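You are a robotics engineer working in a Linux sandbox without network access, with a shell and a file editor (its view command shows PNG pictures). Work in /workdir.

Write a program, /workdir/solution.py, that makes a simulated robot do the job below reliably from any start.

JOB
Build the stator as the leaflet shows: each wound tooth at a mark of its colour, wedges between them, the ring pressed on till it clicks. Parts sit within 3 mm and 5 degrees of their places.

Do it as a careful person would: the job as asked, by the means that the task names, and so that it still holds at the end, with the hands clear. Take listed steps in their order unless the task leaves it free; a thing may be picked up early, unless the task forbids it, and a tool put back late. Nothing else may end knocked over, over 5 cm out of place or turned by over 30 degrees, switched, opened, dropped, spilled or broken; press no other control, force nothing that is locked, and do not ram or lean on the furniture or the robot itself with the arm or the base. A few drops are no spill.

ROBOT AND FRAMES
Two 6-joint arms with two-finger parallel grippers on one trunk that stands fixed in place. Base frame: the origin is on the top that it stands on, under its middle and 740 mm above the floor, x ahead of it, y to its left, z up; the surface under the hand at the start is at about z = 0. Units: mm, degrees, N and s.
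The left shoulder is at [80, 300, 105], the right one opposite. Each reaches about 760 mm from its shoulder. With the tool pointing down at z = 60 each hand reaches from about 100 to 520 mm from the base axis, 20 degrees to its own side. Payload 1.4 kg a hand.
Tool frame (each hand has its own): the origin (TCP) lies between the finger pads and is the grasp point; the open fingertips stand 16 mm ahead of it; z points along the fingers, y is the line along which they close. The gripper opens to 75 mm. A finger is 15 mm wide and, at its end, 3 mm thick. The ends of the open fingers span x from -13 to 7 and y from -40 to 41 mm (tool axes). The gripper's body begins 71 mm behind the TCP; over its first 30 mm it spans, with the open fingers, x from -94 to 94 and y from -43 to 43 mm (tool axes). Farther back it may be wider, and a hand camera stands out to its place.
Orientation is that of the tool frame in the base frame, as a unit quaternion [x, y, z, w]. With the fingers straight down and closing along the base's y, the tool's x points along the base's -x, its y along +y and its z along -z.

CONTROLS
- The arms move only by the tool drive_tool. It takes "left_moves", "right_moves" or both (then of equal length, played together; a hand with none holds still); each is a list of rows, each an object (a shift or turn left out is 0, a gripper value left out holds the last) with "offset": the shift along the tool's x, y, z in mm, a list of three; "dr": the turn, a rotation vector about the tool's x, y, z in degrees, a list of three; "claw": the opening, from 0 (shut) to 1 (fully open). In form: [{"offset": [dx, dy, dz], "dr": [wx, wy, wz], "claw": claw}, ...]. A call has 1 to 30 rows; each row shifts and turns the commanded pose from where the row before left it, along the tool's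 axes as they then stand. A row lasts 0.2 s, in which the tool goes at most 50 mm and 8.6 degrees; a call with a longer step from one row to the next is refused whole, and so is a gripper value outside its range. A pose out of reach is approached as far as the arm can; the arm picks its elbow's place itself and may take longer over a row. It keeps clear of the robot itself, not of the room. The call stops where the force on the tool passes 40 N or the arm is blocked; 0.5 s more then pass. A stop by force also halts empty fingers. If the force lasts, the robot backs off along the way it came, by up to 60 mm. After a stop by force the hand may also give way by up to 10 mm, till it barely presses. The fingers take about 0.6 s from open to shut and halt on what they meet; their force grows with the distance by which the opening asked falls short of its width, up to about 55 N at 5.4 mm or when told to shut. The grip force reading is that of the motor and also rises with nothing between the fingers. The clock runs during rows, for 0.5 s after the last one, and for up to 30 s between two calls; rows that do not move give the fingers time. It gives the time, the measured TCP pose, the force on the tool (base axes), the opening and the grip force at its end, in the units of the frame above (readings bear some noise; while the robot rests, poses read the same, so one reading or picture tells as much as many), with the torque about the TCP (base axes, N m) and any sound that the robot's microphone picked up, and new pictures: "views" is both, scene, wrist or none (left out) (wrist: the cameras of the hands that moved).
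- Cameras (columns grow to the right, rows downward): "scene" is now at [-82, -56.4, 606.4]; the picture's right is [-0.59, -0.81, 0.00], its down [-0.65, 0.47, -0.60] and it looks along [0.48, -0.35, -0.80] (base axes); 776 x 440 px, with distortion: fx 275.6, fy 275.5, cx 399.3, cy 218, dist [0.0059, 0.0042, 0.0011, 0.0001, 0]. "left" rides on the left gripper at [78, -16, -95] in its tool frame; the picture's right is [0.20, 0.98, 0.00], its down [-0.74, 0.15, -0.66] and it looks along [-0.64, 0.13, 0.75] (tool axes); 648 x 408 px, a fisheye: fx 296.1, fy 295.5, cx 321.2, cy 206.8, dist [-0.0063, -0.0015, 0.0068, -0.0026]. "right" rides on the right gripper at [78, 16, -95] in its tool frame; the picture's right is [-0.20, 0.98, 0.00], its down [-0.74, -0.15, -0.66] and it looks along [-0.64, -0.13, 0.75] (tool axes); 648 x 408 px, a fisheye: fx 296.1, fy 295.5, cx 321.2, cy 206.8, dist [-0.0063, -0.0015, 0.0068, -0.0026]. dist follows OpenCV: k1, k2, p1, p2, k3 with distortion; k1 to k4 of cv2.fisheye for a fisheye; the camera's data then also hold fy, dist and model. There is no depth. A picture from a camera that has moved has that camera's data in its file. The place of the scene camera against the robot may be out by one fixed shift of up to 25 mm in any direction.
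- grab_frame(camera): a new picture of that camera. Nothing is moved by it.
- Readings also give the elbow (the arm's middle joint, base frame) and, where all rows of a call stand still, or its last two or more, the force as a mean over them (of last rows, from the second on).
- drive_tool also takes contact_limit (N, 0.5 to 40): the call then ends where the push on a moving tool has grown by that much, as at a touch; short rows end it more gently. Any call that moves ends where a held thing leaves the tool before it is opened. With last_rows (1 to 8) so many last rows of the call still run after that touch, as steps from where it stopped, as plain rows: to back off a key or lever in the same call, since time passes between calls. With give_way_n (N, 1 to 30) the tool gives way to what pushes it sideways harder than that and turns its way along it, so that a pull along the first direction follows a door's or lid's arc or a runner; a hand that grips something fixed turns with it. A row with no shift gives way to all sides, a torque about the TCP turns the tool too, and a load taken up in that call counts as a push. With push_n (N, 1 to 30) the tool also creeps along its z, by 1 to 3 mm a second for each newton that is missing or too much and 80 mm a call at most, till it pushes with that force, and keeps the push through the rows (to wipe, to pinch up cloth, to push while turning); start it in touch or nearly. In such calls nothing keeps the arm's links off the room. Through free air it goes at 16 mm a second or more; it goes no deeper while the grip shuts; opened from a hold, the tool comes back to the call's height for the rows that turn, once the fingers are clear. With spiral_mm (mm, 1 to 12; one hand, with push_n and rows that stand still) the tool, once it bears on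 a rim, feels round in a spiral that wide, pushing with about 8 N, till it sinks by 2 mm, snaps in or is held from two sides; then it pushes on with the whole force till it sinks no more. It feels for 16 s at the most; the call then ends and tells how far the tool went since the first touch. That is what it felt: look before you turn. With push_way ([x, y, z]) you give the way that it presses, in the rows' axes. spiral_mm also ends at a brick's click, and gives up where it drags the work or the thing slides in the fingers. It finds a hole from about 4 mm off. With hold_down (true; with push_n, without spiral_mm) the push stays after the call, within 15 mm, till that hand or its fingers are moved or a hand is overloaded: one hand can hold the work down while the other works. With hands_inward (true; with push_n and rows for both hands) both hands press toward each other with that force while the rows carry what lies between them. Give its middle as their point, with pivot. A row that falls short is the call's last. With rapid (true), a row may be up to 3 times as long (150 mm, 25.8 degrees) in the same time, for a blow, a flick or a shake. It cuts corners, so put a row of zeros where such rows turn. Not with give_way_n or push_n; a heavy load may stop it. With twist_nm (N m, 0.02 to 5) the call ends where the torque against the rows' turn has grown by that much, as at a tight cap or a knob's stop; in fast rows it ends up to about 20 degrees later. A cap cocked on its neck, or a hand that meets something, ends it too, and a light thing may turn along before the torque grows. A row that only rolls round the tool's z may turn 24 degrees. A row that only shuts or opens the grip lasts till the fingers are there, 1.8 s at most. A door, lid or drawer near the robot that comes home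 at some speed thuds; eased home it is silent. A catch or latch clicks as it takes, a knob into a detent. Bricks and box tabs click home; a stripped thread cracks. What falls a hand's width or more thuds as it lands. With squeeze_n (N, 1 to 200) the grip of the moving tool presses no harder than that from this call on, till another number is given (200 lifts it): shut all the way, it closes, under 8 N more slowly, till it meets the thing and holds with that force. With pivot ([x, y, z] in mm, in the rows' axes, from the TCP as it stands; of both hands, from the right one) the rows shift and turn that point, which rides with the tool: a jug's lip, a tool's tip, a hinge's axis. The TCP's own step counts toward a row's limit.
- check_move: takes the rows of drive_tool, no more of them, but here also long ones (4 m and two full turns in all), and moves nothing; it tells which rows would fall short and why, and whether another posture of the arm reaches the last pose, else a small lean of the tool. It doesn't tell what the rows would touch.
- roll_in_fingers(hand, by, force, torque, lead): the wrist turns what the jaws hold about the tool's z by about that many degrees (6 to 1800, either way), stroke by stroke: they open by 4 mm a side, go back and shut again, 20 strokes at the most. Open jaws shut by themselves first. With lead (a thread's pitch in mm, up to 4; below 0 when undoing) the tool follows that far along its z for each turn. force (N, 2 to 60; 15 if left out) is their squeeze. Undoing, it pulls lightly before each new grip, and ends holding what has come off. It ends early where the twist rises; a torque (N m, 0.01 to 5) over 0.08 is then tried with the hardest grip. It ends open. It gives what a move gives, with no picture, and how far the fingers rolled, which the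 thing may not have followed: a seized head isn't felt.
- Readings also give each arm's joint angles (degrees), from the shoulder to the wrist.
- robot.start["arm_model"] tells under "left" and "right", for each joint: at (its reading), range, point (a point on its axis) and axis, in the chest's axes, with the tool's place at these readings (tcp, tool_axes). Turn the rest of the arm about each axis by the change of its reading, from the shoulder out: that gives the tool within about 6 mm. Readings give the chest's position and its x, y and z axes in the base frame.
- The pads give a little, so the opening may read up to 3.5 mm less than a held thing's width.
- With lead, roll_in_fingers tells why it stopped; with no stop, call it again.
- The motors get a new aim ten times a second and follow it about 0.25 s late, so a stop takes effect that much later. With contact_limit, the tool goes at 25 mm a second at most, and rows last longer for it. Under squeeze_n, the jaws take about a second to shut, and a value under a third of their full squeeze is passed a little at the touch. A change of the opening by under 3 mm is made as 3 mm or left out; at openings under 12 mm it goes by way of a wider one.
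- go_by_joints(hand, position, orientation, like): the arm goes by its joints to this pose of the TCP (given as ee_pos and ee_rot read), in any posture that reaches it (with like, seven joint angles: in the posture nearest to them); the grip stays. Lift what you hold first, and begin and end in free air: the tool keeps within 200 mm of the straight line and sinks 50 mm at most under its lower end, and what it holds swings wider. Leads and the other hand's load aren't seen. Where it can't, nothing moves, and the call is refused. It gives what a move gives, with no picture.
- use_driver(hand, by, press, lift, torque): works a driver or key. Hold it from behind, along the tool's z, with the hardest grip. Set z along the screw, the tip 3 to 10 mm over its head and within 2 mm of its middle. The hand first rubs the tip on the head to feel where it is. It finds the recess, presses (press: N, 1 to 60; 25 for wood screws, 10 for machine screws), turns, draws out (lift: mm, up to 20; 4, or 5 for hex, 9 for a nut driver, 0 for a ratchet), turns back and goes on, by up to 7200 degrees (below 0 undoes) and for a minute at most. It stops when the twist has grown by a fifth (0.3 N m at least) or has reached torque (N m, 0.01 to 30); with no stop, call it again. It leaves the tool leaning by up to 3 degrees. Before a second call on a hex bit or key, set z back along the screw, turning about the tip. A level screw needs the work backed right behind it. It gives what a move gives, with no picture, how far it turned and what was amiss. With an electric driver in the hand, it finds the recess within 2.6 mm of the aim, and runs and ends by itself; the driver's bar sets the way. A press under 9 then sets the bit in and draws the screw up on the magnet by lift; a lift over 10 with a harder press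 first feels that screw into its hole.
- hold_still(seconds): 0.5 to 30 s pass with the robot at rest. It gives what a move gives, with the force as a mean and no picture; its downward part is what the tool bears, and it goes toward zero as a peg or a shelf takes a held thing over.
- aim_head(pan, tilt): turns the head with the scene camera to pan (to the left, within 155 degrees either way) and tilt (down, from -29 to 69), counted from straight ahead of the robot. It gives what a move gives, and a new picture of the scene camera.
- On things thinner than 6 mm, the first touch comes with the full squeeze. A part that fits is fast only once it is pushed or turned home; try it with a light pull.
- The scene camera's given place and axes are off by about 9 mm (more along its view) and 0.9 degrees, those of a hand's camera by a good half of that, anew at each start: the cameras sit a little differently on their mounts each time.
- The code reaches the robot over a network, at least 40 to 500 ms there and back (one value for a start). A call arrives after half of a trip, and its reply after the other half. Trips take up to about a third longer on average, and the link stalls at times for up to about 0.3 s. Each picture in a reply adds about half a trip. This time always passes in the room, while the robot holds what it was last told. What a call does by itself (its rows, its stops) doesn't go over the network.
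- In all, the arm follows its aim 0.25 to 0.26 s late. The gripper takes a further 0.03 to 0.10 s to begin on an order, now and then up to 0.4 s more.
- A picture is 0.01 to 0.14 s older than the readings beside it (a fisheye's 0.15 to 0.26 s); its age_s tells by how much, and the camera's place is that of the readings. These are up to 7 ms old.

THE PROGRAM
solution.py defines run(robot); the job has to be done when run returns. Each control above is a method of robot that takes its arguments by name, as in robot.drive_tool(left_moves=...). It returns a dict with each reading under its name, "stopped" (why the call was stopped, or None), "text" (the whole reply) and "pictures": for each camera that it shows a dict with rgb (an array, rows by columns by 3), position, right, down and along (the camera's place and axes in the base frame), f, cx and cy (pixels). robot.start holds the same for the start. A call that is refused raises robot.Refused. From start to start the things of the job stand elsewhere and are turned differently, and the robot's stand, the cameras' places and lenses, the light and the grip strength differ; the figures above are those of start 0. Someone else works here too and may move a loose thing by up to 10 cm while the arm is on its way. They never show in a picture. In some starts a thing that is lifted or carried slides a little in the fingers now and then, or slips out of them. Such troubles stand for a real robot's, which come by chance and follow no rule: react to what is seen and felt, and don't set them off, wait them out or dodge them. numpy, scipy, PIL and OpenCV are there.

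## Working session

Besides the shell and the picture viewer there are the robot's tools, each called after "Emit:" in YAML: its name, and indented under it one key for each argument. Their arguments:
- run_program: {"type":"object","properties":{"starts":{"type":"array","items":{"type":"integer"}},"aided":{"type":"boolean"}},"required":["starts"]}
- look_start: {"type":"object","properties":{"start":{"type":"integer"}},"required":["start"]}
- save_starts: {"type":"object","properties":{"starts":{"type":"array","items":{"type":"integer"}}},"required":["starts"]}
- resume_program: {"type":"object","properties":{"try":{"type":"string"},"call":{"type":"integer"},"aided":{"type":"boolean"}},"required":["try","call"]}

Start 0 reads:
time_s: 0.0
left_ee_pos: [395.5, 296.0, 121.4]
left_ee_rot: [-0.001, 1.0, -0.003, -0.005]
left_ft_force: [-1.4, 0.3, -0.9]
left_ft_torque: [0.0, 0.01, 0.03]
left_width: 75.0
left_grip_force: 0.1
left_joint angles: [0.5, 24.7, 0.0, 75.3, 80.6, 89.7, 0.6]
left_elbow: [191.1, 298.8, 345.1]
right_ee_pos: [396.8, -295.9, 124.2]
right_ee_rot: [0.001, 1.0, 0.004, -0.008]
right_ft_force: [-1.1, -0.2, -0.2]
right_ft_torque: [-0.04, -0.01, 0.02]
right_width: 75.0
right_grip_force: 0.0
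right_joint angles: [0.4, 25.4, 0.0, 73.7, 81.8, 89.6, 0.5]
right_elbow: [192.9, -299.0, 344.0]
chest position: [0.1, -0.0, 105.0]
chest axes: [[1.0, 0.0, 0.0], [0.0, 1.0, 0.0], [0.0, 0.0, 1.0]]
head pan, tilt: [-35.9, 53.4]
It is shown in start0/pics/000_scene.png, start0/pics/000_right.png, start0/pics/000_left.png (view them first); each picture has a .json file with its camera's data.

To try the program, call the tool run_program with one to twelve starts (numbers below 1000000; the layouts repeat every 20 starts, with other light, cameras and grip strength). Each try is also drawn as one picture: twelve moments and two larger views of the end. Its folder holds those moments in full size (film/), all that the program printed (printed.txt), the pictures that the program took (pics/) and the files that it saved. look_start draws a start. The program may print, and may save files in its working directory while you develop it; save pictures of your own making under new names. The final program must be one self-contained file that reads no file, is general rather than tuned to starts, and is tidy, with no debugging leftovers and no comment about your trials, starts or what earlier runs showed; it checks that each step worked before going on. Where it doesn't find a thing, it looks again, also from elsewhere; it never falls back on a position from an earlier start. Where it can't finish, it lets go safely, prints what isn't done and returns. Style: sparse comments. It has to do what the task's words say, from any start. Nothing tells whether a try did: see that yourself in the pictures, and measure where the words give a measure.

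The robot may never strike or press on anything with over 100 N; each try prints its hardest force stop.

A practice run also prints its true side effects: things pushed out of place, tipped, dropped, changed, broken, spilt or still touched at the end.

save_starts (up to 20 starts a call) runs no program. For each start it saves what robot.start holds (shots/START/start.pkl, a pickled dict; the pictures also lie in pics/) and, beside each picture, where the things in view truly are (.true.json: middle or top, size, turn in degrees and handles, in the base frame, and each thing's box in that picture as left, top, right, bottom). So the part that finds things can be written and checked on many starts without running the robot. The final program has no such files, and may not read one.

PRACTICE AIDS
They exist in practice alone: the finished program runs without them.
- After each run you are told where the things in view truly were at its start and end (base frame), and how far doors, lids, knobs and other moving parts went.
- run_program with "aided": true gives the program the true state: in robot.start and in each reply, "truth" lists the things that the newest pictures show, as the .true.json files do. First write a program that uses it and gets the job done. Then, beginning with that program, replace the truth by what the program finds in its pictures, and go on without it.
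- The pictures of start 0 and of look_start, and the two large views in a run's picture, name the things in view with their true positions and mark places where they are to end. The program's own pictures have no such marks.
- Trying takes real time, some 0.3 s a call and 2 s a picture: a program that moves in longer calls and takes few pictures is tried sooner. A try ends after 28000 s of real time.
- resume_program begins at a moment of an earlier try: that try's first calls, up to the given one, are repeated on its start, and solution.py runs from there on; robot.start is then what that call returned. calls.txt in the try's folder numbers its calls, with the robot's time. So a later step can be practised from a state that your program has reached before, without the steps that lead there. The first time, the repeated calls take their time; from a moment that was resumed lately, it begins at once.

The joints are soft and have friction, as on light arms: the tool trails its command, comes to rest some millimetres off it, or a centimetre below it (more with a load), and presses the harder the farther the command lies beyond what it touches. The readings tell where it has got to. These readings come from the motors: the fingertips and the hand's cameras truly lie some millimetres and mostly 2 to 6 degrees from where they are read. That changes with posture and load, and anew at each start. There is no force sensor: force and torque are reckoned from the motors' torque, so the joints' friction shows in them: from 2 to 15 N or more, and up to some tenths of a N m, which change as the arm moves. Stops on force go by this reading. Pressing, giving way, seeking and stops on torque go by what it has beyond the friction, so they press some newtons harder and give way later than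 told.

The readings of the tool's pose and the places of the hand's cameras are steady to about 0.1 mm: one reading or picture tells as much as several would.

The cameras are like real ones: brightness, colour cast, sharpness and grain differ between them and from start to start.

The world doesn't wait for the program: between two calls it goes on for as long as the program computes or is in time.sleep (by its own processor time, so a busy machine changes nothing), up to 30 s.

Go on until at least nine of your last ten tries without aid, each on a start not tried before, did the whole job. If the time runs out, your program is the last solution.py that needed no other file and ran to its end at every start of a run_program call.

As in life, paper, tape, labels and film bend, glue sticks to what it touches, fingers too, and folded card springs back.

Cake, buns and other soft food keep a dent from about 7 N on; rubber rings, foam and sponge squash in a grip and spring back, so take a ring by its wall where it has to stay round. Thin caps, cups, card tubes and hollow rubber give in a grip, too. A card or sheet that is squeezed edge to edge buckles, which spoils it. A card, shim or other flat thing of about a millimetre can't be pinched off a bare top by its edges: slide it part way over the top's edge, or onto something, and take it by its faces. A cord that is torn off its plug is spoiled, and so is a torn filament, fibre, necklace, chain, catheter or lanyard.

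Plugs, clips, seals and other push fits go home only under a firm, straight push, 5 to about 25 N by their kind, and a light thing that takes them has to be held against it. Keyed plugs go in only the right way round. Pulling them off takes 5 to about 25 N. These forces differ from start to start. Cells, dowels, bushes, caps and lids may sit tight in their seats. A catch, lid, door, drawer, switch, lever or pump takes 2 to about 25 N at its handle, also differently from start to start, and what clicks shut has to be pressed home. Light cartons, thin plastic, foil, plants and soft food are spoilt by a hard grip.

```bash
cd /workdir; ls -laR . | head -50; cat start0/pics/*.json; nproc; free -g; python3 -c "import cv2, scipy, numpy; print(cv2.__version__, scipy.__version__, numpy.__version__)"; python3 --version
```

```text
.:
total 16
drwxr-xr-x  4 agent agent 4096 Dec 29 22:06 .
drwxr-xr-x 22 root  root  4096 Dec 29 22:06 ..
drwxr-xr-x  2 agent agent 4096 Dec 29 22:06 pics
drwxr-xr-x  3 agent agent 4096 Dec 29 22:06 start0

./pics:
total 8
drwxr-xr-x 2 agent agent 4096 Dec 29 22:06 .
drwxr-xr-x 4 agent agent 4096 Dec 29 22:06 ..

./start0:
total 12
drwxr-xr-x 3 agent agent 4096 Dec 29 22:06 .
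drwxr-xr-x 4 agent agent 4096 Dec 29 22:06 ..
drwxr-xr-x 2 agent agent 4096 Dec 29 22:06 pics

./start0/pics:
total 1184
drwxr-xr-x 2 agent agent   4096 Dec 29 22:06 .
drwxr-xr-x 3 agent agent   4096 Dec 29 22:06 ..
-rw-r--r-- 1 agent agent    273 Jan  1  1970 000_left.json
-rw-r--r-- 1 agent agent 311839 Jan  1  1970 000_left.png
-rw-r--r-- 1 agent agent    273 Jan  1  1970 000_right.json
-rw-r--r-- 1 agent agent 429522 Jan  1  1970 000_right.png
-rw-r--r-- 1 agent agent    273 Jan  1  1970 000_scene.json
-rw-r--r-- 1 agent agent 445965 Jan  1  1970 000_scene.png
{"position": [318.3, 280.4, 217.5], "right": [-0.205, 0.9788, -0.0013], "down": [0.7458, 0.1571, 0.6474], "along": [0.6338, 0.1317, -0.7622], "f": 296.1, "cx": 321.2, "cy": 206.8, "fy": 295.5, "dist": [-0.0063, -0.0015, 0.0068, -0.0026], "model": "fisheye", "age_s": 0.203}{"position": [320.4, -279.1, 220.1], "right": [0.204, 0.979, 0.0048], "down": [0.7495, -0.1593, 0.6425], "along": [0.6298, -0.1275, -0.7662], "f": 296.1, "cx": 321.2, "cy": 206.8, "fy": 295.5, "dist": [-0.0063, -0.0015, 0.0068, -0.0026], "model": "fisheye", "age_s": 0.186}{"position": [-82.0, -56.4, 606.4], "right": [-0.5861, -0.8102, 0.0], "down": [-0.6504, 0.4705, -0.5963], "along": [0.4831, -0.3495, -0.8028], "f": 275.6, "cx": 399.3, "cy": 218.0, "fy": 275.5, "dist": [0.0059, 0.0042, 0.0011, 0.0001, 0], "model": "radial", "age_s": 0.094}2
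               total        used        free      shared  buff/cache   available
Mem:               3           0           3           0           0           3
Swap:              0           0           0
4.12.0 1.16.1 2.3.5
Python 3.13.15
```

View /workdir/start0/pics/000_scene.png

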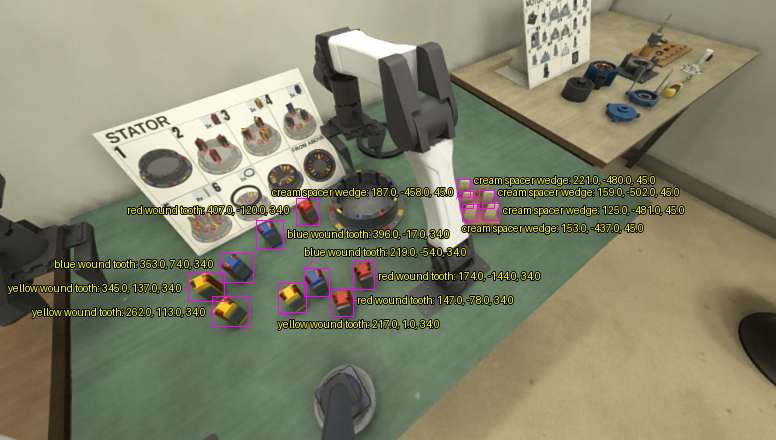

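View /workdir/start0/pics/000_right.png

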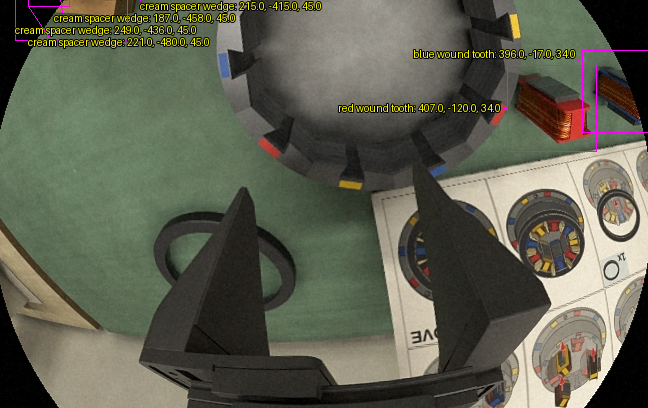

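View /workdir/start0/pics/000_left.png

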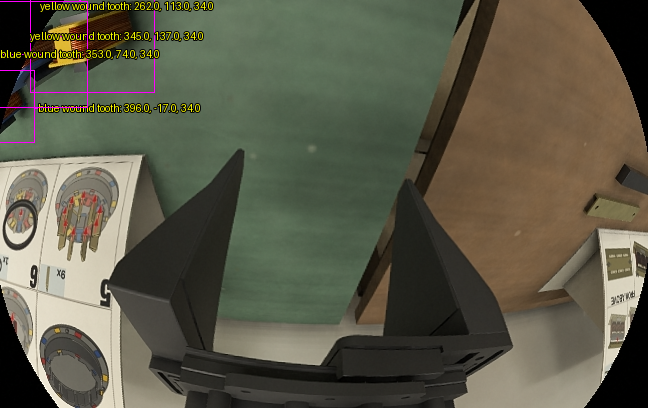

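Emit:
save_starts:
  starts: [0,1,2,3,4,5,6,7,8,9,10,11,12,13,14,15,16,17,18,19]

```text
shots/0: start.pkl, pics/000_scene.true.json, pics/000_right.true.json, pics/000_left.true.json
shots/1: start.pkl, pics/000_scene.true.json, pics/000_right.true.json, pics/000_left.true.json
shots/2: start.pkl, pics/000_scene.true.json, pics/000_right.true.json, pics/000_left.true.json
shots/3: start.pkl, pics/000_scene.true.json, pics/000_right.true.json, pics/000_left.true.json
shots/4: start.pkl, pics/000_scene.true.json, pics/000_right.true.json, pics/000_left.true.json
shots/5: start.pkl, pics/000_scene.true.json, pics/000_right.true.json, pics/000_left.true.json
shots/6: start.pkl, pics/000_scene.true.json, pics/000_right.true.json, pics/000_left.true.json
shots/7: start.pkl, pics/000_scene.true.json, pics/000_right.true.json, pics/000_left.true.json
shots/8: start.pkl, pics/000_scene.true.json, pics/000_right.true.json, pics/000_left.true.json
shots/9: start.pkl, pics/000_scene.true.json, pics/000_right.true.json, pics/000_left.true.json
shots/10: start.pkl, pics/000_scene.true.json, pics/000_right.true.json, pics/000_left.true.json
shots/11: start.pkl, pics/000_scene.true.json, pics/000_right.true.json, pics/000_left.true.json
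shots/12: start.pkl, pics/000_scene.true.json, pics/000_right.true.json, pics/000_left.true.json
shots/13: start.pkl, pics/000_scene.true.json, pics/000_right.true.json, pics/000_left.true.json
shots/14: start.pkl, pics/000_scene.true.json, pics/000_right.true.json, pics/000_left.true.json
shots/15: start.pkl, pics/000_scene.true.json, pics/000_right.true.json, pics/000_left.true.json
shots/16: start.pkl, pics/000_scene.true.json, pics/000_right.true.json, pics/000_left.true.json
shots/17: start.pkl, pics/000_scene.true.json, pics/000_right.true.json, pics/000_left.true.json
shots/18: start.pkl, pics/000_scene.true.json, pics/000_right.true.json, pics/000_left.true.json
shots/19: start.pkl, pics/000_scene.true.json, pics/000_right.true.json, pics/000_left.true.json
```

Emit:
look_start:
  start: 1

```text
time_s: 0.0
left_ee_pos: [396.6, 295.5, 115.2]
left_ee_rot: [-0.001, 1.0, -0.003, -0.003]
left_ft_force: [-0.5, -0.1, -0.1]
left_ft_torque: [-0.01, -0.01, 0.01]
left_width: 75.0
left_grip_force: 0.0
left_joint angles: [0.5, 24.7, 0.0, 76.8, 78.9, 89.5, 0.6]
left_elbow: [190.0, 298.9, 344.8]
right_ee_pos: [398.0, -295.8, 123.3]
right_ee_rot: [0.001, 1.0, 0.003, -0.006]
right_ft_force: [-0.7, -0.6, -1.1]
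right_ft_torque: [0.01, 0.03, -0.01]
right_width: 75.0
right_grip_force: 0.2
right_joint angles: [0.4, 25.5, 0.0, 73.8, 81.4, 89.6, 0.6]
right_elbow: [194.1, -298.9, 342.8]
chest position: [0.1, 0.0, 105.1]
chest axes: [[1.0, 0.0, 0.0], [0.0, 1.0, 0.0], [0.0, 0.0, 1.0]]
head pan, tilt: [-2.6, 62.9]
pictures: runs/002_start1/pics/000_scene.png, runs/002_start1/pics/000_right.png, runs/002_start1/pics/000_left.png
```

```bash
cd /workdir; ls -R shots/0 runs | head -40; cat shots/0/pics/000_scene.true.json; echo; cat shots/0/pics/000_right.true.json; python3 -c "
import pickle
d=pickle.load(open('shots/0/start.pkl','rb'))
for k,v in d.items():
    if k=='pictures':
        for c,p in v.items(): print(c,{a:(b if a!='rgb' else b.shape) for a,b in p.items()})
    else: print(k,':',v)
"
```

```text
runs:
002_start1

runs/002_start1:
pics

runs/002_start1/pics:
000_left.json
000_left.png
000_right.json
000_right.png
000_scene.json
000_scene.png

shots/0:
pics
start.pkl

shots/0/pics:
000_left.json
000_left.png
000_left.true.json
000_right.json
000_right.png
000_right.true.json
000_scene.json
000_scene.png
000_scene.true.json
{"time_s": 0.0, "things": [{"name": "red wound tooth", "centre": [407.0, -120.0, 34.0], "size": [39.0, 38.0, 68.0], "yaw": 8.0, "tilt": 0, "foot_top_z": [0.0, 68.0], "box": [296, 198, 319, 225]}, {"name": "yellow wound tooth", "centre": [345.0, 137.0, 34.0], "size": [39.0, 38.0, 68.0], "yaw": 0.0, "tilt": 0, "foot_top_z": [0.0, 68.0], "box": [188, 272, 224, 301]}, {"name": "blue wound tooth", "centre": [396.0, -17.0, 34.0], "size": [39.0, 38.0, 68.0], "yaw": 3.0, "tilt": 0, "foot_top_z": [0.0, 68.0], "box": [256, 220, 283, 249]}, {"name": "red wound tooth", "centre": [147.0, -78.0, 34.0], "size": [39.0, 38.0, 68.0], "yaw": -19.0, "tilt": 0, "foot_top_z": [0.0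, 68.0], "box": [331, 289, 353, 316]}, {"name": "yellow wound tooth", "centre": [262.0, 113.0, 34.0], "size": [39.0, 38.0, 68.0], "yaw": 30.0, "tilt": 0, "foot_top_z": [0.0, 68.0], "box": [212, 296, 249, 326]}, {"name": "blue wound tooth", "centre": [353.0, 74.0, 34.0], "size": [39.0, 38.0, 68.0], "yaw": 29.0, "tilt": 0, "foot_top_z": [0.0, 68.0], "box": [220, 253, 253, 282]}, {"name": "red wound tooth", "centre": [174.0, -144.0, 34.0], "size": [39.0, 38.0, 68.0], "yaw": -12.0, "tilt": 0, "foot_top_z": [0.0, 68.0], "box": [353, 261, 374, 289]}, {"name": "yellow wound tooth", "centre": [217.0, 1.0, 34.0], "size": [39.0, 38.0, 68.0], "yaw": 4.0, "tilt": 0, "foot_top_z": [0.0, 68.0], "box": [278, 283, 306, 312]}, {"name": "blue wound tooth", "centre": [219.0, -54.0, 34.0], "size": [39.0, 38.0, 68.0], "yaw": -2.0, "tilt": 0, "foot_top_z": [0.0, 68.0], "box": [304, 268, 329, 296]}, {"name": "cream spacer wedge", "centre": [153.0, -437.0, 45.0], "size": [24.0, 10.0, 78.0], "yaw": -123.0, "tilt": 0, "foot_top_z": [6.0, 84.0], "box": [462, 204, 477, 221]}, {"name": "cream spacer wedge", "centre": [125.0, -481.0, 45.0], "size": [24.0, 10.0, 78.0], "yaw": -123.0, "tilt": 0, "foot_top_z": [6.0, 84.0], "box": [482, 203, 499, 220]}, {"name": "cream spacer wedge", "centre": [215.0, -415.0, 45.0], "size": [24.0, 10.0, 78.0], "yaw": -123.0, "tilt": 0, "foot_top_z": [6.0, 84.0]}, {"name": "cream spacer wedge", "centre": [187.0, -458.0, 45.0], "size": [24.0, 10.0, 78.0], "yaw": -123.0, "tilt": 0, "foot_top_z": [6.0, 84.0], "box": [460, 191, 473, 208]}, {"name": "cream spacer wedge", "centre": [159.0, -502.0, 45.0], "size": [24.0, 10.0, 78.0], "yaw": -123.0, "tilt": 0, "foot_top_z": [6.0, 84.0], "box": [479, 190, 494, 208]}, {"name": "cream spacer wedge", "centre": [249.0, -436.0, 45.0], "size":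 [24.0, 10.0, 78.0], "yaw": -123.0, "tilt": 0, "foot_top_z": [6.0, 84.0]}, {"name": "cream spacer wedge", "centre": [221.0, -480.0, 45.0], "size": [24.0, 10.0, 78.0], "yaw": -123.0, "tilt": 0, "foot_top_z": [6.0, 84.0], "box": [457, 179, 470, 197]}]}
{"time_s": 0.0, "things": [{"name": "red wound tooth", "centre": [407.0, -120.0, 34.0], "size": [39.0, 38.0, 68.0], "yaw": 8.0, "tilt": 0, "foot_top_z": [0.0, 68.0], "box": [507, 65, 596, 151]}, {"name": "yellow wound tooth", "centre": [345.0, 137.0, 34.0], "size": [39.0, 38.0, 68.0], "yaw": 0.0, "tilt": 0, "foot_top_z": [0.0, 68.0]}, {"name": "blue wound tooth", "centre": [396.0, -17.0, 34.0], "size": [39.0, 38.0, 68.0], "yaw": 3.0, "tilt": 0, "foot_top_z": [0.0, 68.0], "box": [582, 50, 650, 132]}, {"name": "red wound tooth", "centre": [147.0, -78.0, 34.0], "size": [39.0, 38.0, 68.0], "yaw": -19.0, "tilt": 0, "foot_top_z": [0.0, 68.0]}, {"name": "yellow wound tooth", "centre": [262.0, 113.0, 34.0], "size": [39.0, 38.0, 68.0], "yaw": 30.0, "tilt": 0, "foot_top_z": [0.0, 68.0]}, {"name": "blue wound tooth", "centre": [353.0, 74.0, 34.0], "size": [39.0, 38.0, 68.0], "yaw": 29.0, "tilt": 0, "foot_top_z": [0.0, 68.0]}, {"name": "red wound tooth", "centre": [174.0, -144.0, 34.0], "size": [39.0, 38.0, 68.0], "yaw": -12.0, "tilt": 0, "foot_top_z": [0.0, 68.0]}, {"name": "yellow wound tooth", "centre": [217.0, 1.0, 34.0], "size": [39.0, 38.0, 68.0], "yaw": 4.0, "tilt": 0, "foot_top_z": [0.0, 68.0]}, {"name": "blue wound tooth", "centre": [219.0, -54.0, 34.0], "size": [39.0, 38.0, 68.0], "yaw": -2.0, "tilt": 0, "foot_top_z": [0.0, 68.0]}, {"name": "cream spacer wedge", "centre": [153.0, -437.0, 45.0], "size": [24.0, 10.0, 78.0], "yaw": -123.0, "tilt": 0, "foot_top_z": [6.0, 84.0]}, {"name": "cream spacer wedge", "centre": [125.0, -481.0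, 45.0], "size": [24.0, 10.0, 78.0], "yaw": -123.0, "tilt": 0, "foot_top_z": [6.0, 84.0]}, {"name": "cream spacer wedge", "centre": [215.0, -415.0, 45.0], "size": [24.0, 10.0, 78.0], "yaw": -123.0, "tilt": 0, "foot_top_z": [6.0, 84.0], "box": [37, -92, 136, -14]}, {"name": "cream spacer wedge", "centre": [187.0, -458.0, 45.0], "size": [24.0, 10.0, 78.0], "yaw": -123.0, "tilt": 0, "foot_top_z": [6.0, 84.0], "box": [54, -61, 71, -44]}, {"name": "cream spacer wedge", "centre": [159.0, -502.0, 45.0], "size": [24.0, 10.0, 78.0], "yaw": -123.0, "tilt": 0, "foot_top_z": [6.0, 84.0]}, {"name": "cream spacer wedge", "centre": [249.0, -436.0, 45.0], "size": [24.0, 10.0, 78.0], "yaw": -123.0, "tilt": 0, "foot_top_z": [6.0, 84.0], "box": [15, -56, 127, 40]}, {"name": "cream spacer wedge", "centre": [221.0, -480.0, 45.0], "size": [24.0, 10.0, 78.0], "yaw": -123.0, "tilt": 0, "foot_top_z": [6.0, 84.0], "box": [28, -33, 69, 6]}]}stopped : None
text : time_s: 0.0
left_ee_pos: [395.5, 296.0, 121.4]
left_ee_rot: [-0.001, 1.0, -0.003, -0.005]
left_ft_force: [-1.4, 0.3, -0.9]
left_ft_torque: [0.0, 0.01, 0.03]
left_width: 75.0
left_grip_force: 0.1
left_joint angles: [0.5, 24.7, 0.0, 75.3, 80.6, 89.7, 0.6]
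left_elbow: [191.1, 298.8, 345.1]
right_ee_pos: [396.8, -295.9, 124.2]
right_ee_rot: [0.001, 1.0, 0.004, -0.008]
right_ft_force: [-1.1, -0.2, -0.2]
right_ft_torque: [-0.04, -0.01, 0.02]
right_width: 75.0
right_grip_force: 0.0
right_joint angles: [0.4, 25.4, 0.0, 73.7, 81.8, 89.6, 0.5]
right_elbow: [192.9, -299.0, 344.0]
chest position: [0.1, -0.0, 105.0]
chest axes: [[1.0, 0.0, 0.0], [0.0, 1.0, 0.0], [0.0, 0.0, 1.0]]
head pan, tilt: [-35.9, 53.4]
time_s : 0.0
left_ee_pos : [395.5, 296.0, 121.4]
left_ee_rot : [-0.001, 1.0, -0.003, -0.005]
left_ft_force : [-1.4, 0.3, -0.9]
left_ft_torque : [0.0, 0.01, 0.03]
left_width : 75.0
left_grip_force : 0.1
left_joint angles : [0.5, 24.7, 0.0, 75.3, 80.6, 89.7, 0.6]
left_elbow : [191.1, 298.8, 345.1]
right_ee_pos : [396.8, -295.9, 124.2]
right_ee_rot : [0.001, 1.0, 0.004, -0.008]
right_ft_force : [-1.1, -0.2, -0.2]
right_ft_torque : [-0.04, -0.01, 0.02]
right_width : 75.0
right_grip_force : 0.0
right_joint angles : [0.4, 25.4, 0.0, 73.7, 81.8, 89.6, 0.5]
right_elbow : [192.9, -299.0, 344.0]
chest position : [0.1, -0.0, 105.0]
chest axes : [[1.0, 0.0, 0.0], [0.0, 1.0, 0.0], [0.0, 0.0, 1.0]]
head pan, tilt : [-35.9, 53.4]
scene {'position': array([-82. , -56.4, 606.4]), 'right': array([-0.5861, -0.8102,  0.    ]), 'down': array([-0.6504,  0.4705, -0.5963]), 'along': array([ 0.4831, -0.3495, -0.8028]), 'f': 275.6, 'cx': 399.3, 'cy': 218.0, 'fy': 275.5, 'dist': array([0.0059, 0.0042, 0.0011, 0.0001, 0.    ]), 'model': 'radial', 'age_s': 0.094, 'rgb': (440, 776, 3)}
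right {'position': array([ 320.4, -279.1,  220.1]), 'right': array([0.204 , 0.979 , 0.0048]), 'down': array([ 0.7495, -0.1593,  0.6425]), 'along': array([ 0.6298, -0.1275, -0.7662]), 'f': 296.1, 'cx': 321.2, 'cy': 206.8, 'fy': 295.5, 'dist': array([-0.0063, -0.0015,  0.0068, -0.0026]), 'model': 'fisheye', 'age_s': 0.186, 'rgb': (408, 648, 3)}
left {'position': array([318.3, 280.4, 217.5]), 'right': array([-0.205 ,  0.9788, -0.0013]), 'down': array([0.7458, 0.1571, 0.6474]), 'along': array([ 0.6338,  0.1317, -0.7622]), 'f': 296.1, 'cx': 321.2, 'cy': 206.8, 'fy': 295.5, 'dist': array([-0.0063, -0.0015,  0.0068, -0.0026]), 'model': 'fisheye', 'age_s': 0.203, 'rgb': (408, 648, 3)}
arm_model : {'left': {'at': [0.48, 24.75, 0.0, 75.31, 80.58, 89.73, 0.56], 'range': [[-148.0, 173.0], [-88.0, 118.0], [0.0, 0.0], [2.0, 175.0], [-88.0, 88.0], [2.0, 178.0], [-118.0, 118.0]], 'point': [[60.0, 300.0, -40.9], [80.0, 299.8, 0.0], [80.0, 299.8, 0.0], [190.5, 298.9, 239.8], [442.2, 296.8, 256.1], [480.9, 296.5, 181.7], [441.0, 296.7, 146.8]], 'axis': [[0.0, 0.0, -1.0], [0.0083, 1.0, 0.0], [0.0, 0.0, 0.0], [0.0083, 1.0, 0.0], [0.0083, 1.0, 0.0], [0.9999, -0.0083, -0.0111], [0.0112, 0.0046, 0.9999]], 'slides': [False, False, False, False, False, False, False], 'tcp': [395.5, 296.0, 16.3], 'tool_axes': [[-0.9999, -0.0014, 0.0112], [-0.0014, 1.0, -0.0046], [-0.0112, -0.0046, -0.9999]]}, 'right': {'at': [0.44, 25.4, 0.0, 73.74, 81.81, 89.55, 0.55], 'range': [[-148.0, 173.0], [-88.0, 118.0], [0.0, 0.0], [2.0, 175.0], [-88.0, 88.0], [2.0, 178.0], [-118.0, 118.0]], 'point': [[60.0, -300.0, -40.9], [80.0, -299.8, 0.0], [80.0, -299.8, 0.0], [193.2, -299.0, 238.5], [444.6, -297.0, 258.9], [482.9, -296.7, 184.2], [442.8, -296.8, 149.6]], 'axis': [[0.0, 0.0, 1.0], [-0.0077, 1.0, 0.0], [0.0, 0.0, 0.0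], [-0.0077, 1.0, 0.0], [-0.0077, 1.0, 0.0], [-0.9998, -0.0077, 0.0165], [-0.0165, 0.0076, -0.9998]], 'slides': [False, False, False, False, False, False, False], 'tcp': [396.7, -295.7, 19.3], 'tool_axes': [[-0.9999, 0.0019, 0.0166], [0.002, 1.0, 0.0076], [-0.0165, 0.0076, -0.9998]]}}
```

View /workdir/runs/002_start1/pics/000_scene.png

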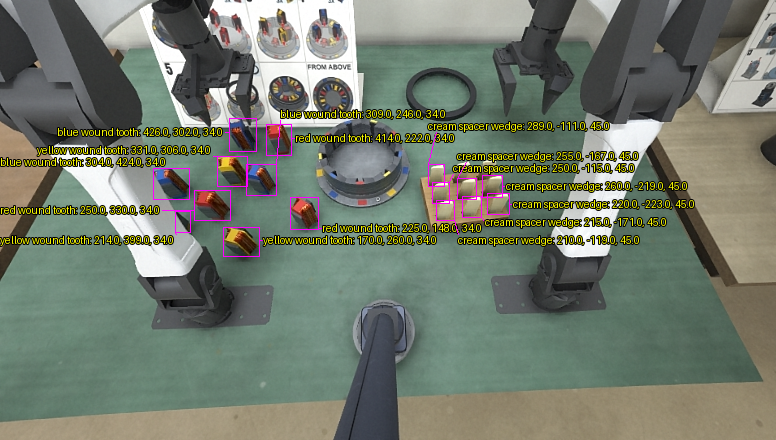

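```bash
cd /workdir; mkdir -p dev; cat > dev/m.py <<'E'
import cv2, numpy as np, pickle
for k in range(0,20,4):
    ims=[]
    for s in range(k,k+4):
        d=pickle.load(open(f'shots/{s}/start.pkl','rb'))
        im=d['pictures']['scene']['rgb'][:,:,::-1].copy()
        cv2.putText(im,str(s),(10,30),0,1,(0,0,255),2)
        ims.append(im)
    cv2.imwrite(f'dev/m{k}.png',np.vstack([np.hstack(ims[:2]),np.hstack(ims[2:])]))
E
python3 dev/m.py
```

```text
(no output)
```

View /workdir/dev/m0.png

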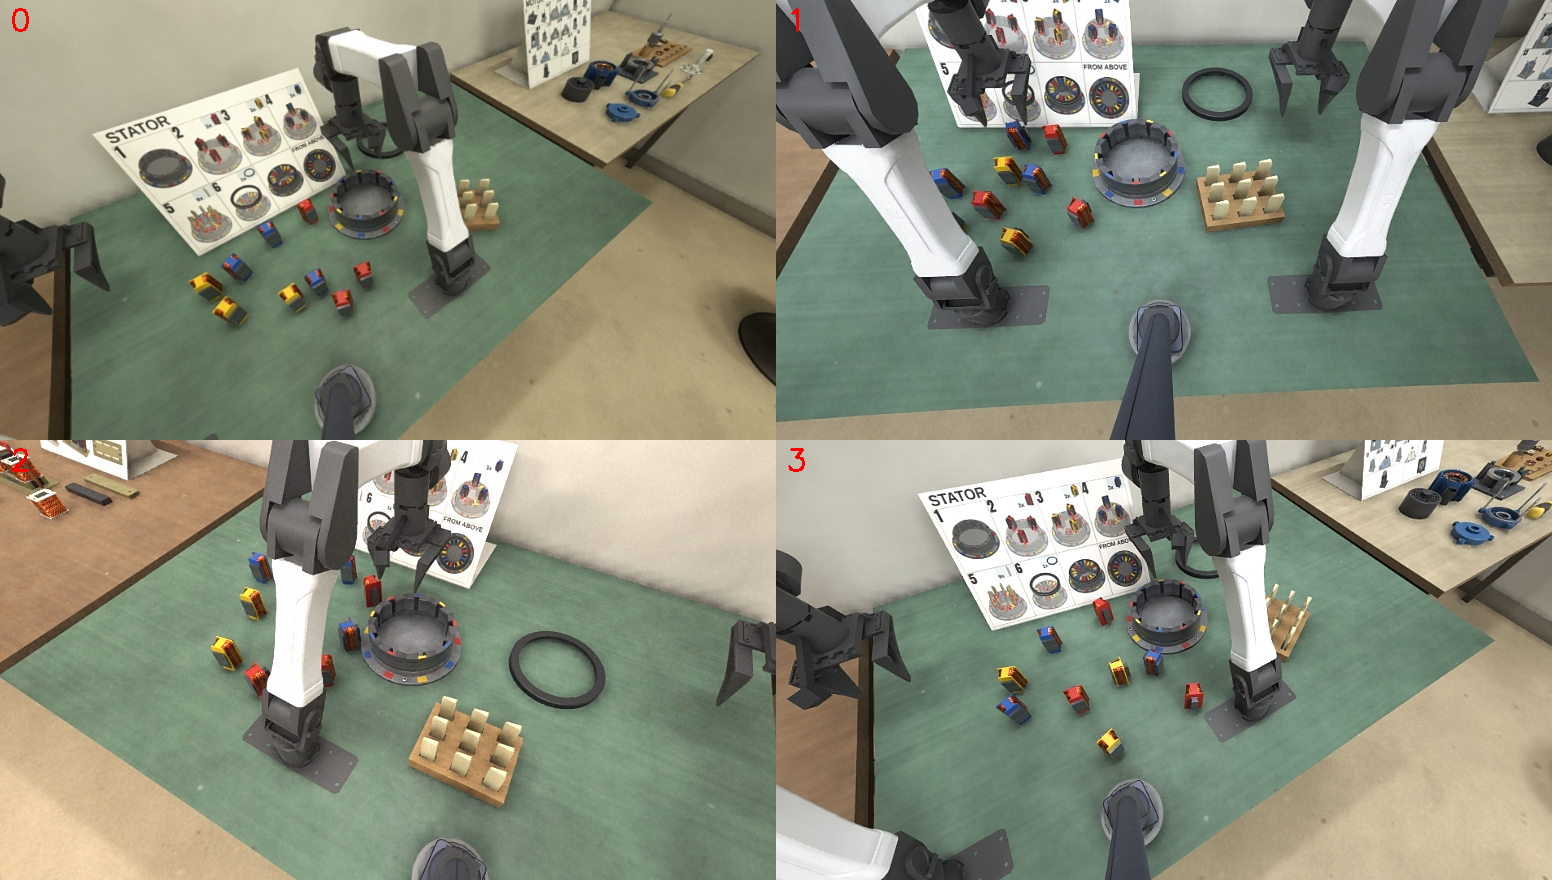

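View /workdir/dev/m4.png

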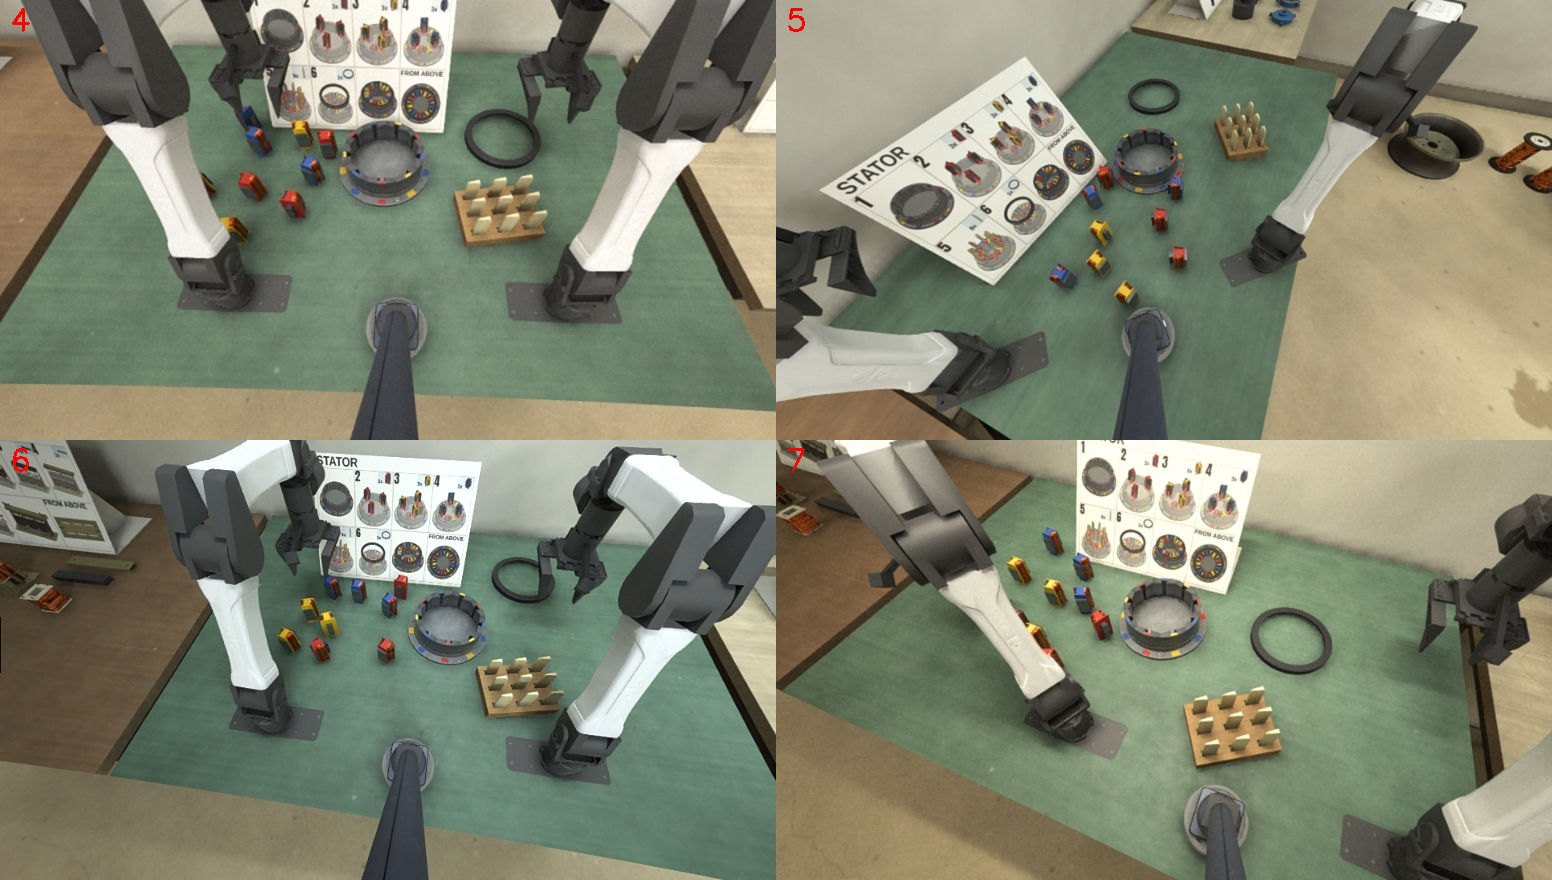

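```bash
cd /workdir; python3 - <<'E'
import cv2, numpy as np, pickle, json
ims=[]
for s in range(8,20):
    d=pickle.load(open(f'shots/{s}/start.pkl','rb'))
    im=d['pictures']['scene']['rgb'][:,:,::-1].copy()
    cv2.putText(im,str(s),(10,30),0,1,(0,0,255),2)
    ims.append(cv2.resize(im,None,fx=.75,fy=.75,interpolation=cv2.INTER_AREA))
cv2.imwrite('dev/m8.png',np.vstack([np.hstack(ims[i:i+3]) for i in range(0,12,3)]))
for s in range(20):
    d=pickle.load(open(f'shots/{s}/start.pkl','rb'))
    T={}
    for c in ['scene','left','right']:
        for t in json.load(open(f'shots/{s}/pics/000_{c}.true.json'))['things']:
            T[(t['name'],tuple(t['centre']))]=t
    print(s,d['head pan, tilt'],d['pictures']['scene']['position'],d['pictures']['scene']['f'],d['pictures']['left']['f'], d['left_ee_pos'],d['chest position'])
    print('  ',' '.join(f"{t['name'][0]}({t['centre'][0]:.0f},{t['centre'][1]:.0f},{t['yaw']:.0f})" for t in T.values() if 'tooth' in t['name']))
    print('  ',' '.join(f"({t['centre'][0]:.0f},{t['centre'][1]:.0f},{t['yaw']:.0f})" for t in T.values() if 'wedge' in t['name']))
    print('  ',set((t['name'],tuple(t['size']),t['centre'][2]) for t in T.values() if 'tooth' not in t['name'] or t['name'][0]=='r'))
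E
```

```text
0 [-35.9, 53.4] [-82.  -56.4 606.4] 275.6 296.1 [395.5, 296.0, 121.4] [0.1, -0.0, 105.0]
   r(407,-120,8) y(345,137,0) b(396,-17,3) r(147,-78,-19) y(262,113,30) b(353,74,29) r(174,-144,-12) y(217,1,4) b(219,-54,-2)
   (153,-437,-123) (125,-481,-123) (215,-415,-123) (187,-458,-123) (159,-502,-123) (249,-436,-123) (221,-480,-123)
   {('red wound tooth', (39.0, 38.0, 68.0), 34.0), ('cream spacer wedge', (24.0, 10.0, 78.0), 45.0)}
1 [-2.6, 62.9] [-79.6  -3.6 591.6] 321.2 296.1 [396.6, 295.5, 115.2] [0.1, 0.0, 105.1]
   r(414,222,6) y(170,260,-17) b(426,302,-77) r(250,330,-7) y(214,399,91) b(304,424,15) r(225,148,-35) y(331,306,4) b(309,246,-16)
   (210,-119,-84) (215,-171,-84) (220,-223,-84) (250,-115,-84) (255,-167,-84) (260,-219,-84) (289,-111,-84)
   {('red wound tooth', (39.0, 38.0, 68.0), 34.0), ('cream spacer wedge', (24.0, 10.0, 78.0), 45.0)}
2 [29.0, 51.9] [-73.8  47.7 608.8] 373.7 296.1 [396.4, 295.4, 121.3] [-0.0, 0.0, 104.9]
   r(419,370,-128) y(140,524,11) b(458,461,26) r(122,427,-16) y(267,571,6) b(364,638,7) r(196,341,36) y(237,428,-11) b(290,344,-34)
   (142,100,-87) (144,48,-87) (147,-4,-87) (182,102,-87) (184,50,-87) (187,-2,-87) (222,104,-87)
   {('red wound tooth', (39.0, 38.0, 68.0), 34.0), ('cream spacer wedge', (24.0, 10.0, 78.0), 45.0)}
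3 [-29.5, 57.0] [-81.2 -44.6 600.4] 291.6 296.1 [395.7, 295.5, 117.2] [-0.0, -0.1, 105.1]
   r(433,-125,-168) y(121,-13,17) b(416,13,-14) r(240,9,-6) y(353,112,-21) b(280,125,18) r(125,-195,156) y(254,-91,-97) b(240,-163,35)
   (133,-447,-62) (158,-493,-62) (182,-539,-62) (169,-428,-62) (193,-474,-62) (218,-520,-62) (204,-410,-62)
   {('red wound tooth', (39.0, 38.0, 68.0), 34.0), ('cream spacer wedge', (24.0, 10.0, 78.0), 45.0)}
4 [2.7, 61.2] [-76.5   4.  594.1] 310.9 296.1 [396.8, 295.2, 123.5] [-0.1, 0.1, 105.0]
   r(391,170,7) y(170,321,15) b(395,327,-13) r(272,309,-9) y(272,420,-20) b(459,367,-114) r(228,215,174) y(418,231,9) b(317,191,-23)
   (185,-152,-81) (193,-204,-81) (201,-255,-81) (224,-146,-81) (232,-198,-81) (240,-249,-81) (264,-140,-81)
   {('red wound tooth', (39.0, 38.0, 68.0), 34.0), ('cream spacer wedge', (24.0, 10.0, 78.0), 45.0)}
5 [-22.0, 60.5] [-81.5 -31.7 595.1] 266.2 296.1 [238.9, 458.9, 131.1] [-0.0, 0.1, 105.0]
   r(410,-19,72) y(91,18,36) b(360,28,14) r(125,-112,68) y(179,55,34) b(177,134,46) r(231,-108,64) y(250,31,-136) b(303,-177,56)
   (364,-463,-11) (415,-473,-11) (466,-483,-11) (372,-424,-11) (423,-434,-11) (474,-444,-11) (380,-384,-11)
   {('red wound tooth', (39.0, 38.0, 68.0), 34.0), ('cream spacer wedge', (24.0, 10.0, 78.0), 45.0)}
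6 [8.0, 59.6] [-74.6  12.1 596.5] 276.8 296.1 [396.6, 296.1, 120.9] [-0.1, 0.0, 105.0]
   r(460,77,168) y(248,325,-16) b(432,192,-5) r(232,241,-46) y(349,305,17) b(437,267,-26) r(251,84,-28) y(306,240,-153) b(393,98,-35)
   (151,-180,-78) (162,-231,-78) (173,-282,-78) (191,-172,-78) (201,-223,-78) (212,-274,-78) (230,-164,-78)
   {('red wound tooth', (39.0, 38.0, 68.0), 34.0), ('cream spacer wedge', (24.0, 10.0, 78.0), 45.0)}
7 [21.6, 57.6] [-76.7  33.  599.5] 314.9 296.1 [189.8, 627.9, 120.8] [0.0, -0.0, 105.0]
   r(273,352,-117) y(192,467,0) b(422,486,-9) r(214,531,-13) y(351,626,-4) b(478,612,-9) r(151,405,22) y(319,502,6) b(325,428,24)
   (97,43,-58) (125,-2,-58) (152,-46,-58) (131,64,-58) (159,20,-58) (186,-24,-58) (165,85,-58)
   {('red wound tooth', (39.0, 38.0, 68.0), 34.0), ('cream spacer wedge', (24.0, 10.0, 78.0), 45.0)}
8 [18.3, 54.8] [-70.8  29.6 603.9] 341.6 296.1 [395.9, 296.1, 120.5] [0.0, 0.1, 105.0]
   r(305,256,-23) b(419,291,5) r(266,443,23) y(348,475,-10) b(412,407,24) r(177,216,38) y(268,368,8) b(329,347,-11)
   (103,36,-83) (109,-16,-83) (115,-68,-83) (142,40,-83) (148,-11,-83) (154,-63,-83) (182,45,-83) (188,-7,-83)
   {('red wound tooth', (39.0, 38.0, 68.0), 34.0), ('cream spacer wedge', (24.0, 10.0, 78.0), 45.0)}
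9 [7.4, 56.0] [-68.5  11.8 602.1] 319.9 296.1 [397.8, 295.7, 112.4] [-0.0, -0.0, 105.0]
   r(464,248,-18) y(166,438,47) b(410,405,13) r(150,331,15) y(329,519,8) b(450,487,-9) r(261,314,-23) y(293,417,-68) b(447,345,12)
   (189,-37,-116) (167,-84,-116) (144,-131,-116) (225,-54,-116) (203,-101,-116) (181,-148,-116) (261,-72,-116)
   {('red wound tooth', (39.0, 38.0, 68.0), 34.0), ('cream spacer wedge', (24.0, 10.0, 78.0), 45.0)}
10 [18.4, 53.8] [-69.2  30.2 605.7] 264.9 296.1 [396.9, 295.3, 120.8] [0.2, 0.2, 105.0]
   r(436,280,-4) y(153,446,22) b(462,358,35) r(161,310,-105) y(320,512,-49) b(464,510,-13) r(293,254,-4) y(277,436,-29) b(378,379,115)
   (104,14,-86) (107,-38,-86) (111,-90,-86) (144,17,-86) (147,-35,-86) (151,-87,-86) (183,20,-86)
   {('red wound tooth', (39.0, 38.0, 68.0), 34.0), ('cream spacer wedge', (24.0, 10.0, 78.0), 45.0)}
11 [11.6, 58.2] [-73.2  17.8 598.6] 321.1 296.1 [396.6, 295.2, 120.6] [0.0, 0.0, 104.9]
   r(323,163,-33) y(225,395,19) b(419,315,4) r(164,283,5) y(281,328,-13) b(402,433,-11) r(222,205,26) y(409,250,-140) b(403,156,13)
   (146,-76,-54) (176,-118,-54) (207,-160,-54) (178,-53,-54) (208,-95,-54) (239,-137,-54) (210,-29,-54)
   {('red wound tooth', (39.0, 38.0, 68.0), 34.0), ('cream spacer wedge', (24.0, 10.0, 78.0), 45.0)}
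12 [39.1, 62.2] [-96.6  51.5 592.6] 284.0 296.1 [189.5, 628.4, 118.1] [0.0, -0.0, 105.2]
   r(405,362,13) y(131,481,6) b(393,495,7) r(197,477,13) y(206,569,-13) b(392,568,2) r(212,406,31) y(320,532,-20) b(280,442,-35)
   (88,87,-72) (104,38,-72) (120,-12,-72) (126,99,-72) (142,50,-72) (158,0,-72) (164,112,-72)
   {('red wound tooth', (39.0, 38.0, 68.0), 34.0), ('cream spacer wedge', (24.0, 10.0, 78.0), 45.0)}
13 [-3.0, 53.5] [-64.   -5.1 606.1] 303.4 296.1 [396.3, 295.4, 120.7] [0.0, 0.0, 105.1]
   r(422,185,1) y(171,310,-21) b(421,299,-5) r(246,335,6) y(341,367,-3) b(430,401,-5) r(265,241,145) y(196,218,-16) b(365,197,91)
   (187,-12,-129) (154,-52,-129) (121,-92,-129) (218,-37,-129) (185,-77,-129) (152,-118,-129) (249,-62,-129)
   {('red wound tooth', (39.0, 38.0, 68.0), 34.0), ('cream spacer wedge', (24.0, 10.0, 78.0), 45.0)}
14 [-10.9, 60.2] [-76.3 -16.2 595.5] 272.5 296.1 [300.7, 296.2, 146.4] [-0.1, 0.1, 105.2]
   r(397,10,67) y(53,-94,49) b(297,82,38) r(222,-188,93) y(186,-30,26) b(192,95,69) r(312,-116,-169) y(243,37,1) b(259,-57,64)
   (354,-360,-18) (404,-375,-18) (453,-391,-18) (366,-322,-18) (416,-337,-18) (465,-353,-18) (378,-284,-18)
   {('red wound tooth', (39.0, 38.0, 68.0), 34.0), ('cream spacer wedge', (24.0, 10.0, 78.0), 45.0)}
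15 [5.0, 56.0] [-68.3   8.1 602. ] 303.5 296.1 [197.3, 626.0, 119.6] [0.0, -0.0, 105.0]
   r(415,327,1) y(335,545,-161) b(407,383,-7) r(274,420,17) y(350,482,-11) b(414,464,3) r(266,350,44) y(336,410,3) b(253,220,-20)
   (192,-61,-109) (175,-110,-109) (158,-160,-109) (230,-74,-109) (213,-123,-109) (196,-173,-109) (268,-87,-109)
   {('red wound tooth', (39.0, 38.0, 68.0), 34.0), ('cream spacer wedge', (24.0, 10.0, 78.0), 45.0)}
16 [2.0, 50.3] [-59.2   3.5 611.7] 350.4 296.1 [396.9, 295.2, 127.2] [0.0, 0.0, 105.3]
   r(284,59,25) y(160,271,-31) b(494,158,5) r(155,114,37) y(294,274,-7) b(476,298,-14) r(265,177,-175) y(462,225,-15) b(385,138,12)
   (160,-189,-61) (186,-234,-61) (211,-280,-61) (195,-169,-61) (221,-215,-61) (246,-260,-61) (230,-150,-61)
   {('red wound tooth', (39.0, 38.0, 68.0), 34.0), ('cream spacer wedge', (24.0, 10.0, 78.0), 45.0)}
17 [12.0, 58.2] [-73.3  18.4 598.7] 298.4 296.1 [396.9, 296.0, 125.2] [0.0, 0.1, 104.9]
   r(431,224,3) b(431,299,80) r(193,282,-33) y(260,360,-3) b(429,408,7) r(214,152,-75) y(267,285,-24) b(342,192,-27)
   (94,-71,-64) (117,-118,-64) (140,-164,-64) (129,-53,-64) (153,-100,-64) (176,-146,-64) (165,-35,-64) (188,-82,-64)
   {('red wound tooth', (39.0, 38.0, 68.0), 34.0), ('cream spacer wedge', (24.0, 10.0, 78.0), 45.0)}
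18 [-32.2, 60.7] [-88.6 -45.  594.9] 303.0 296.1 [236.7, 459.9, 121.9] [0.1, -0.1, 105.0]
   r(391,89,73) y(126,-103,73) b(344,11,33) r(162,-42,72) y(130,24,35) b(151,105,141) r(235,-123,42) y(209,12,65) b(280,-16,49)
   (347,-355,-73) (363,-404,-73) (378,-454,-73) (386,-343,-73) (401,-392,-73) (417,-442,-73) (424,-331,-73)
   {('red wound tooth', (39.0, 38.0, 68.0), 34.0), ('cream spacer wedge', (24.0, 10.0, 78.0), 45.0)}
19 [0.5, 50.7] [-59.7   0.8 610.9] 318.9 296.1 [396.2, 295.6, 120.7] [-0.0, -0.0, 105.0]
   r(311,64,14) y(167,198,6) b(465,227,38) r(246,216,15) y(393,218,2) b(439,302,146) r(133,37,-9) y(426,132,-46) b(391,66,-15)
   (163,-181,-74) (177,-231,-74) (192,-280,-74) (201,-169,-74) (216,-219,-74) (230,-269,-74) (239,-158,-74)
   {('red wound tooth', (39.0, 38.0, 68.0), 34.0), ('cream spacer wedge', (24.0, 10.0, 78.0), 45.0)}
```

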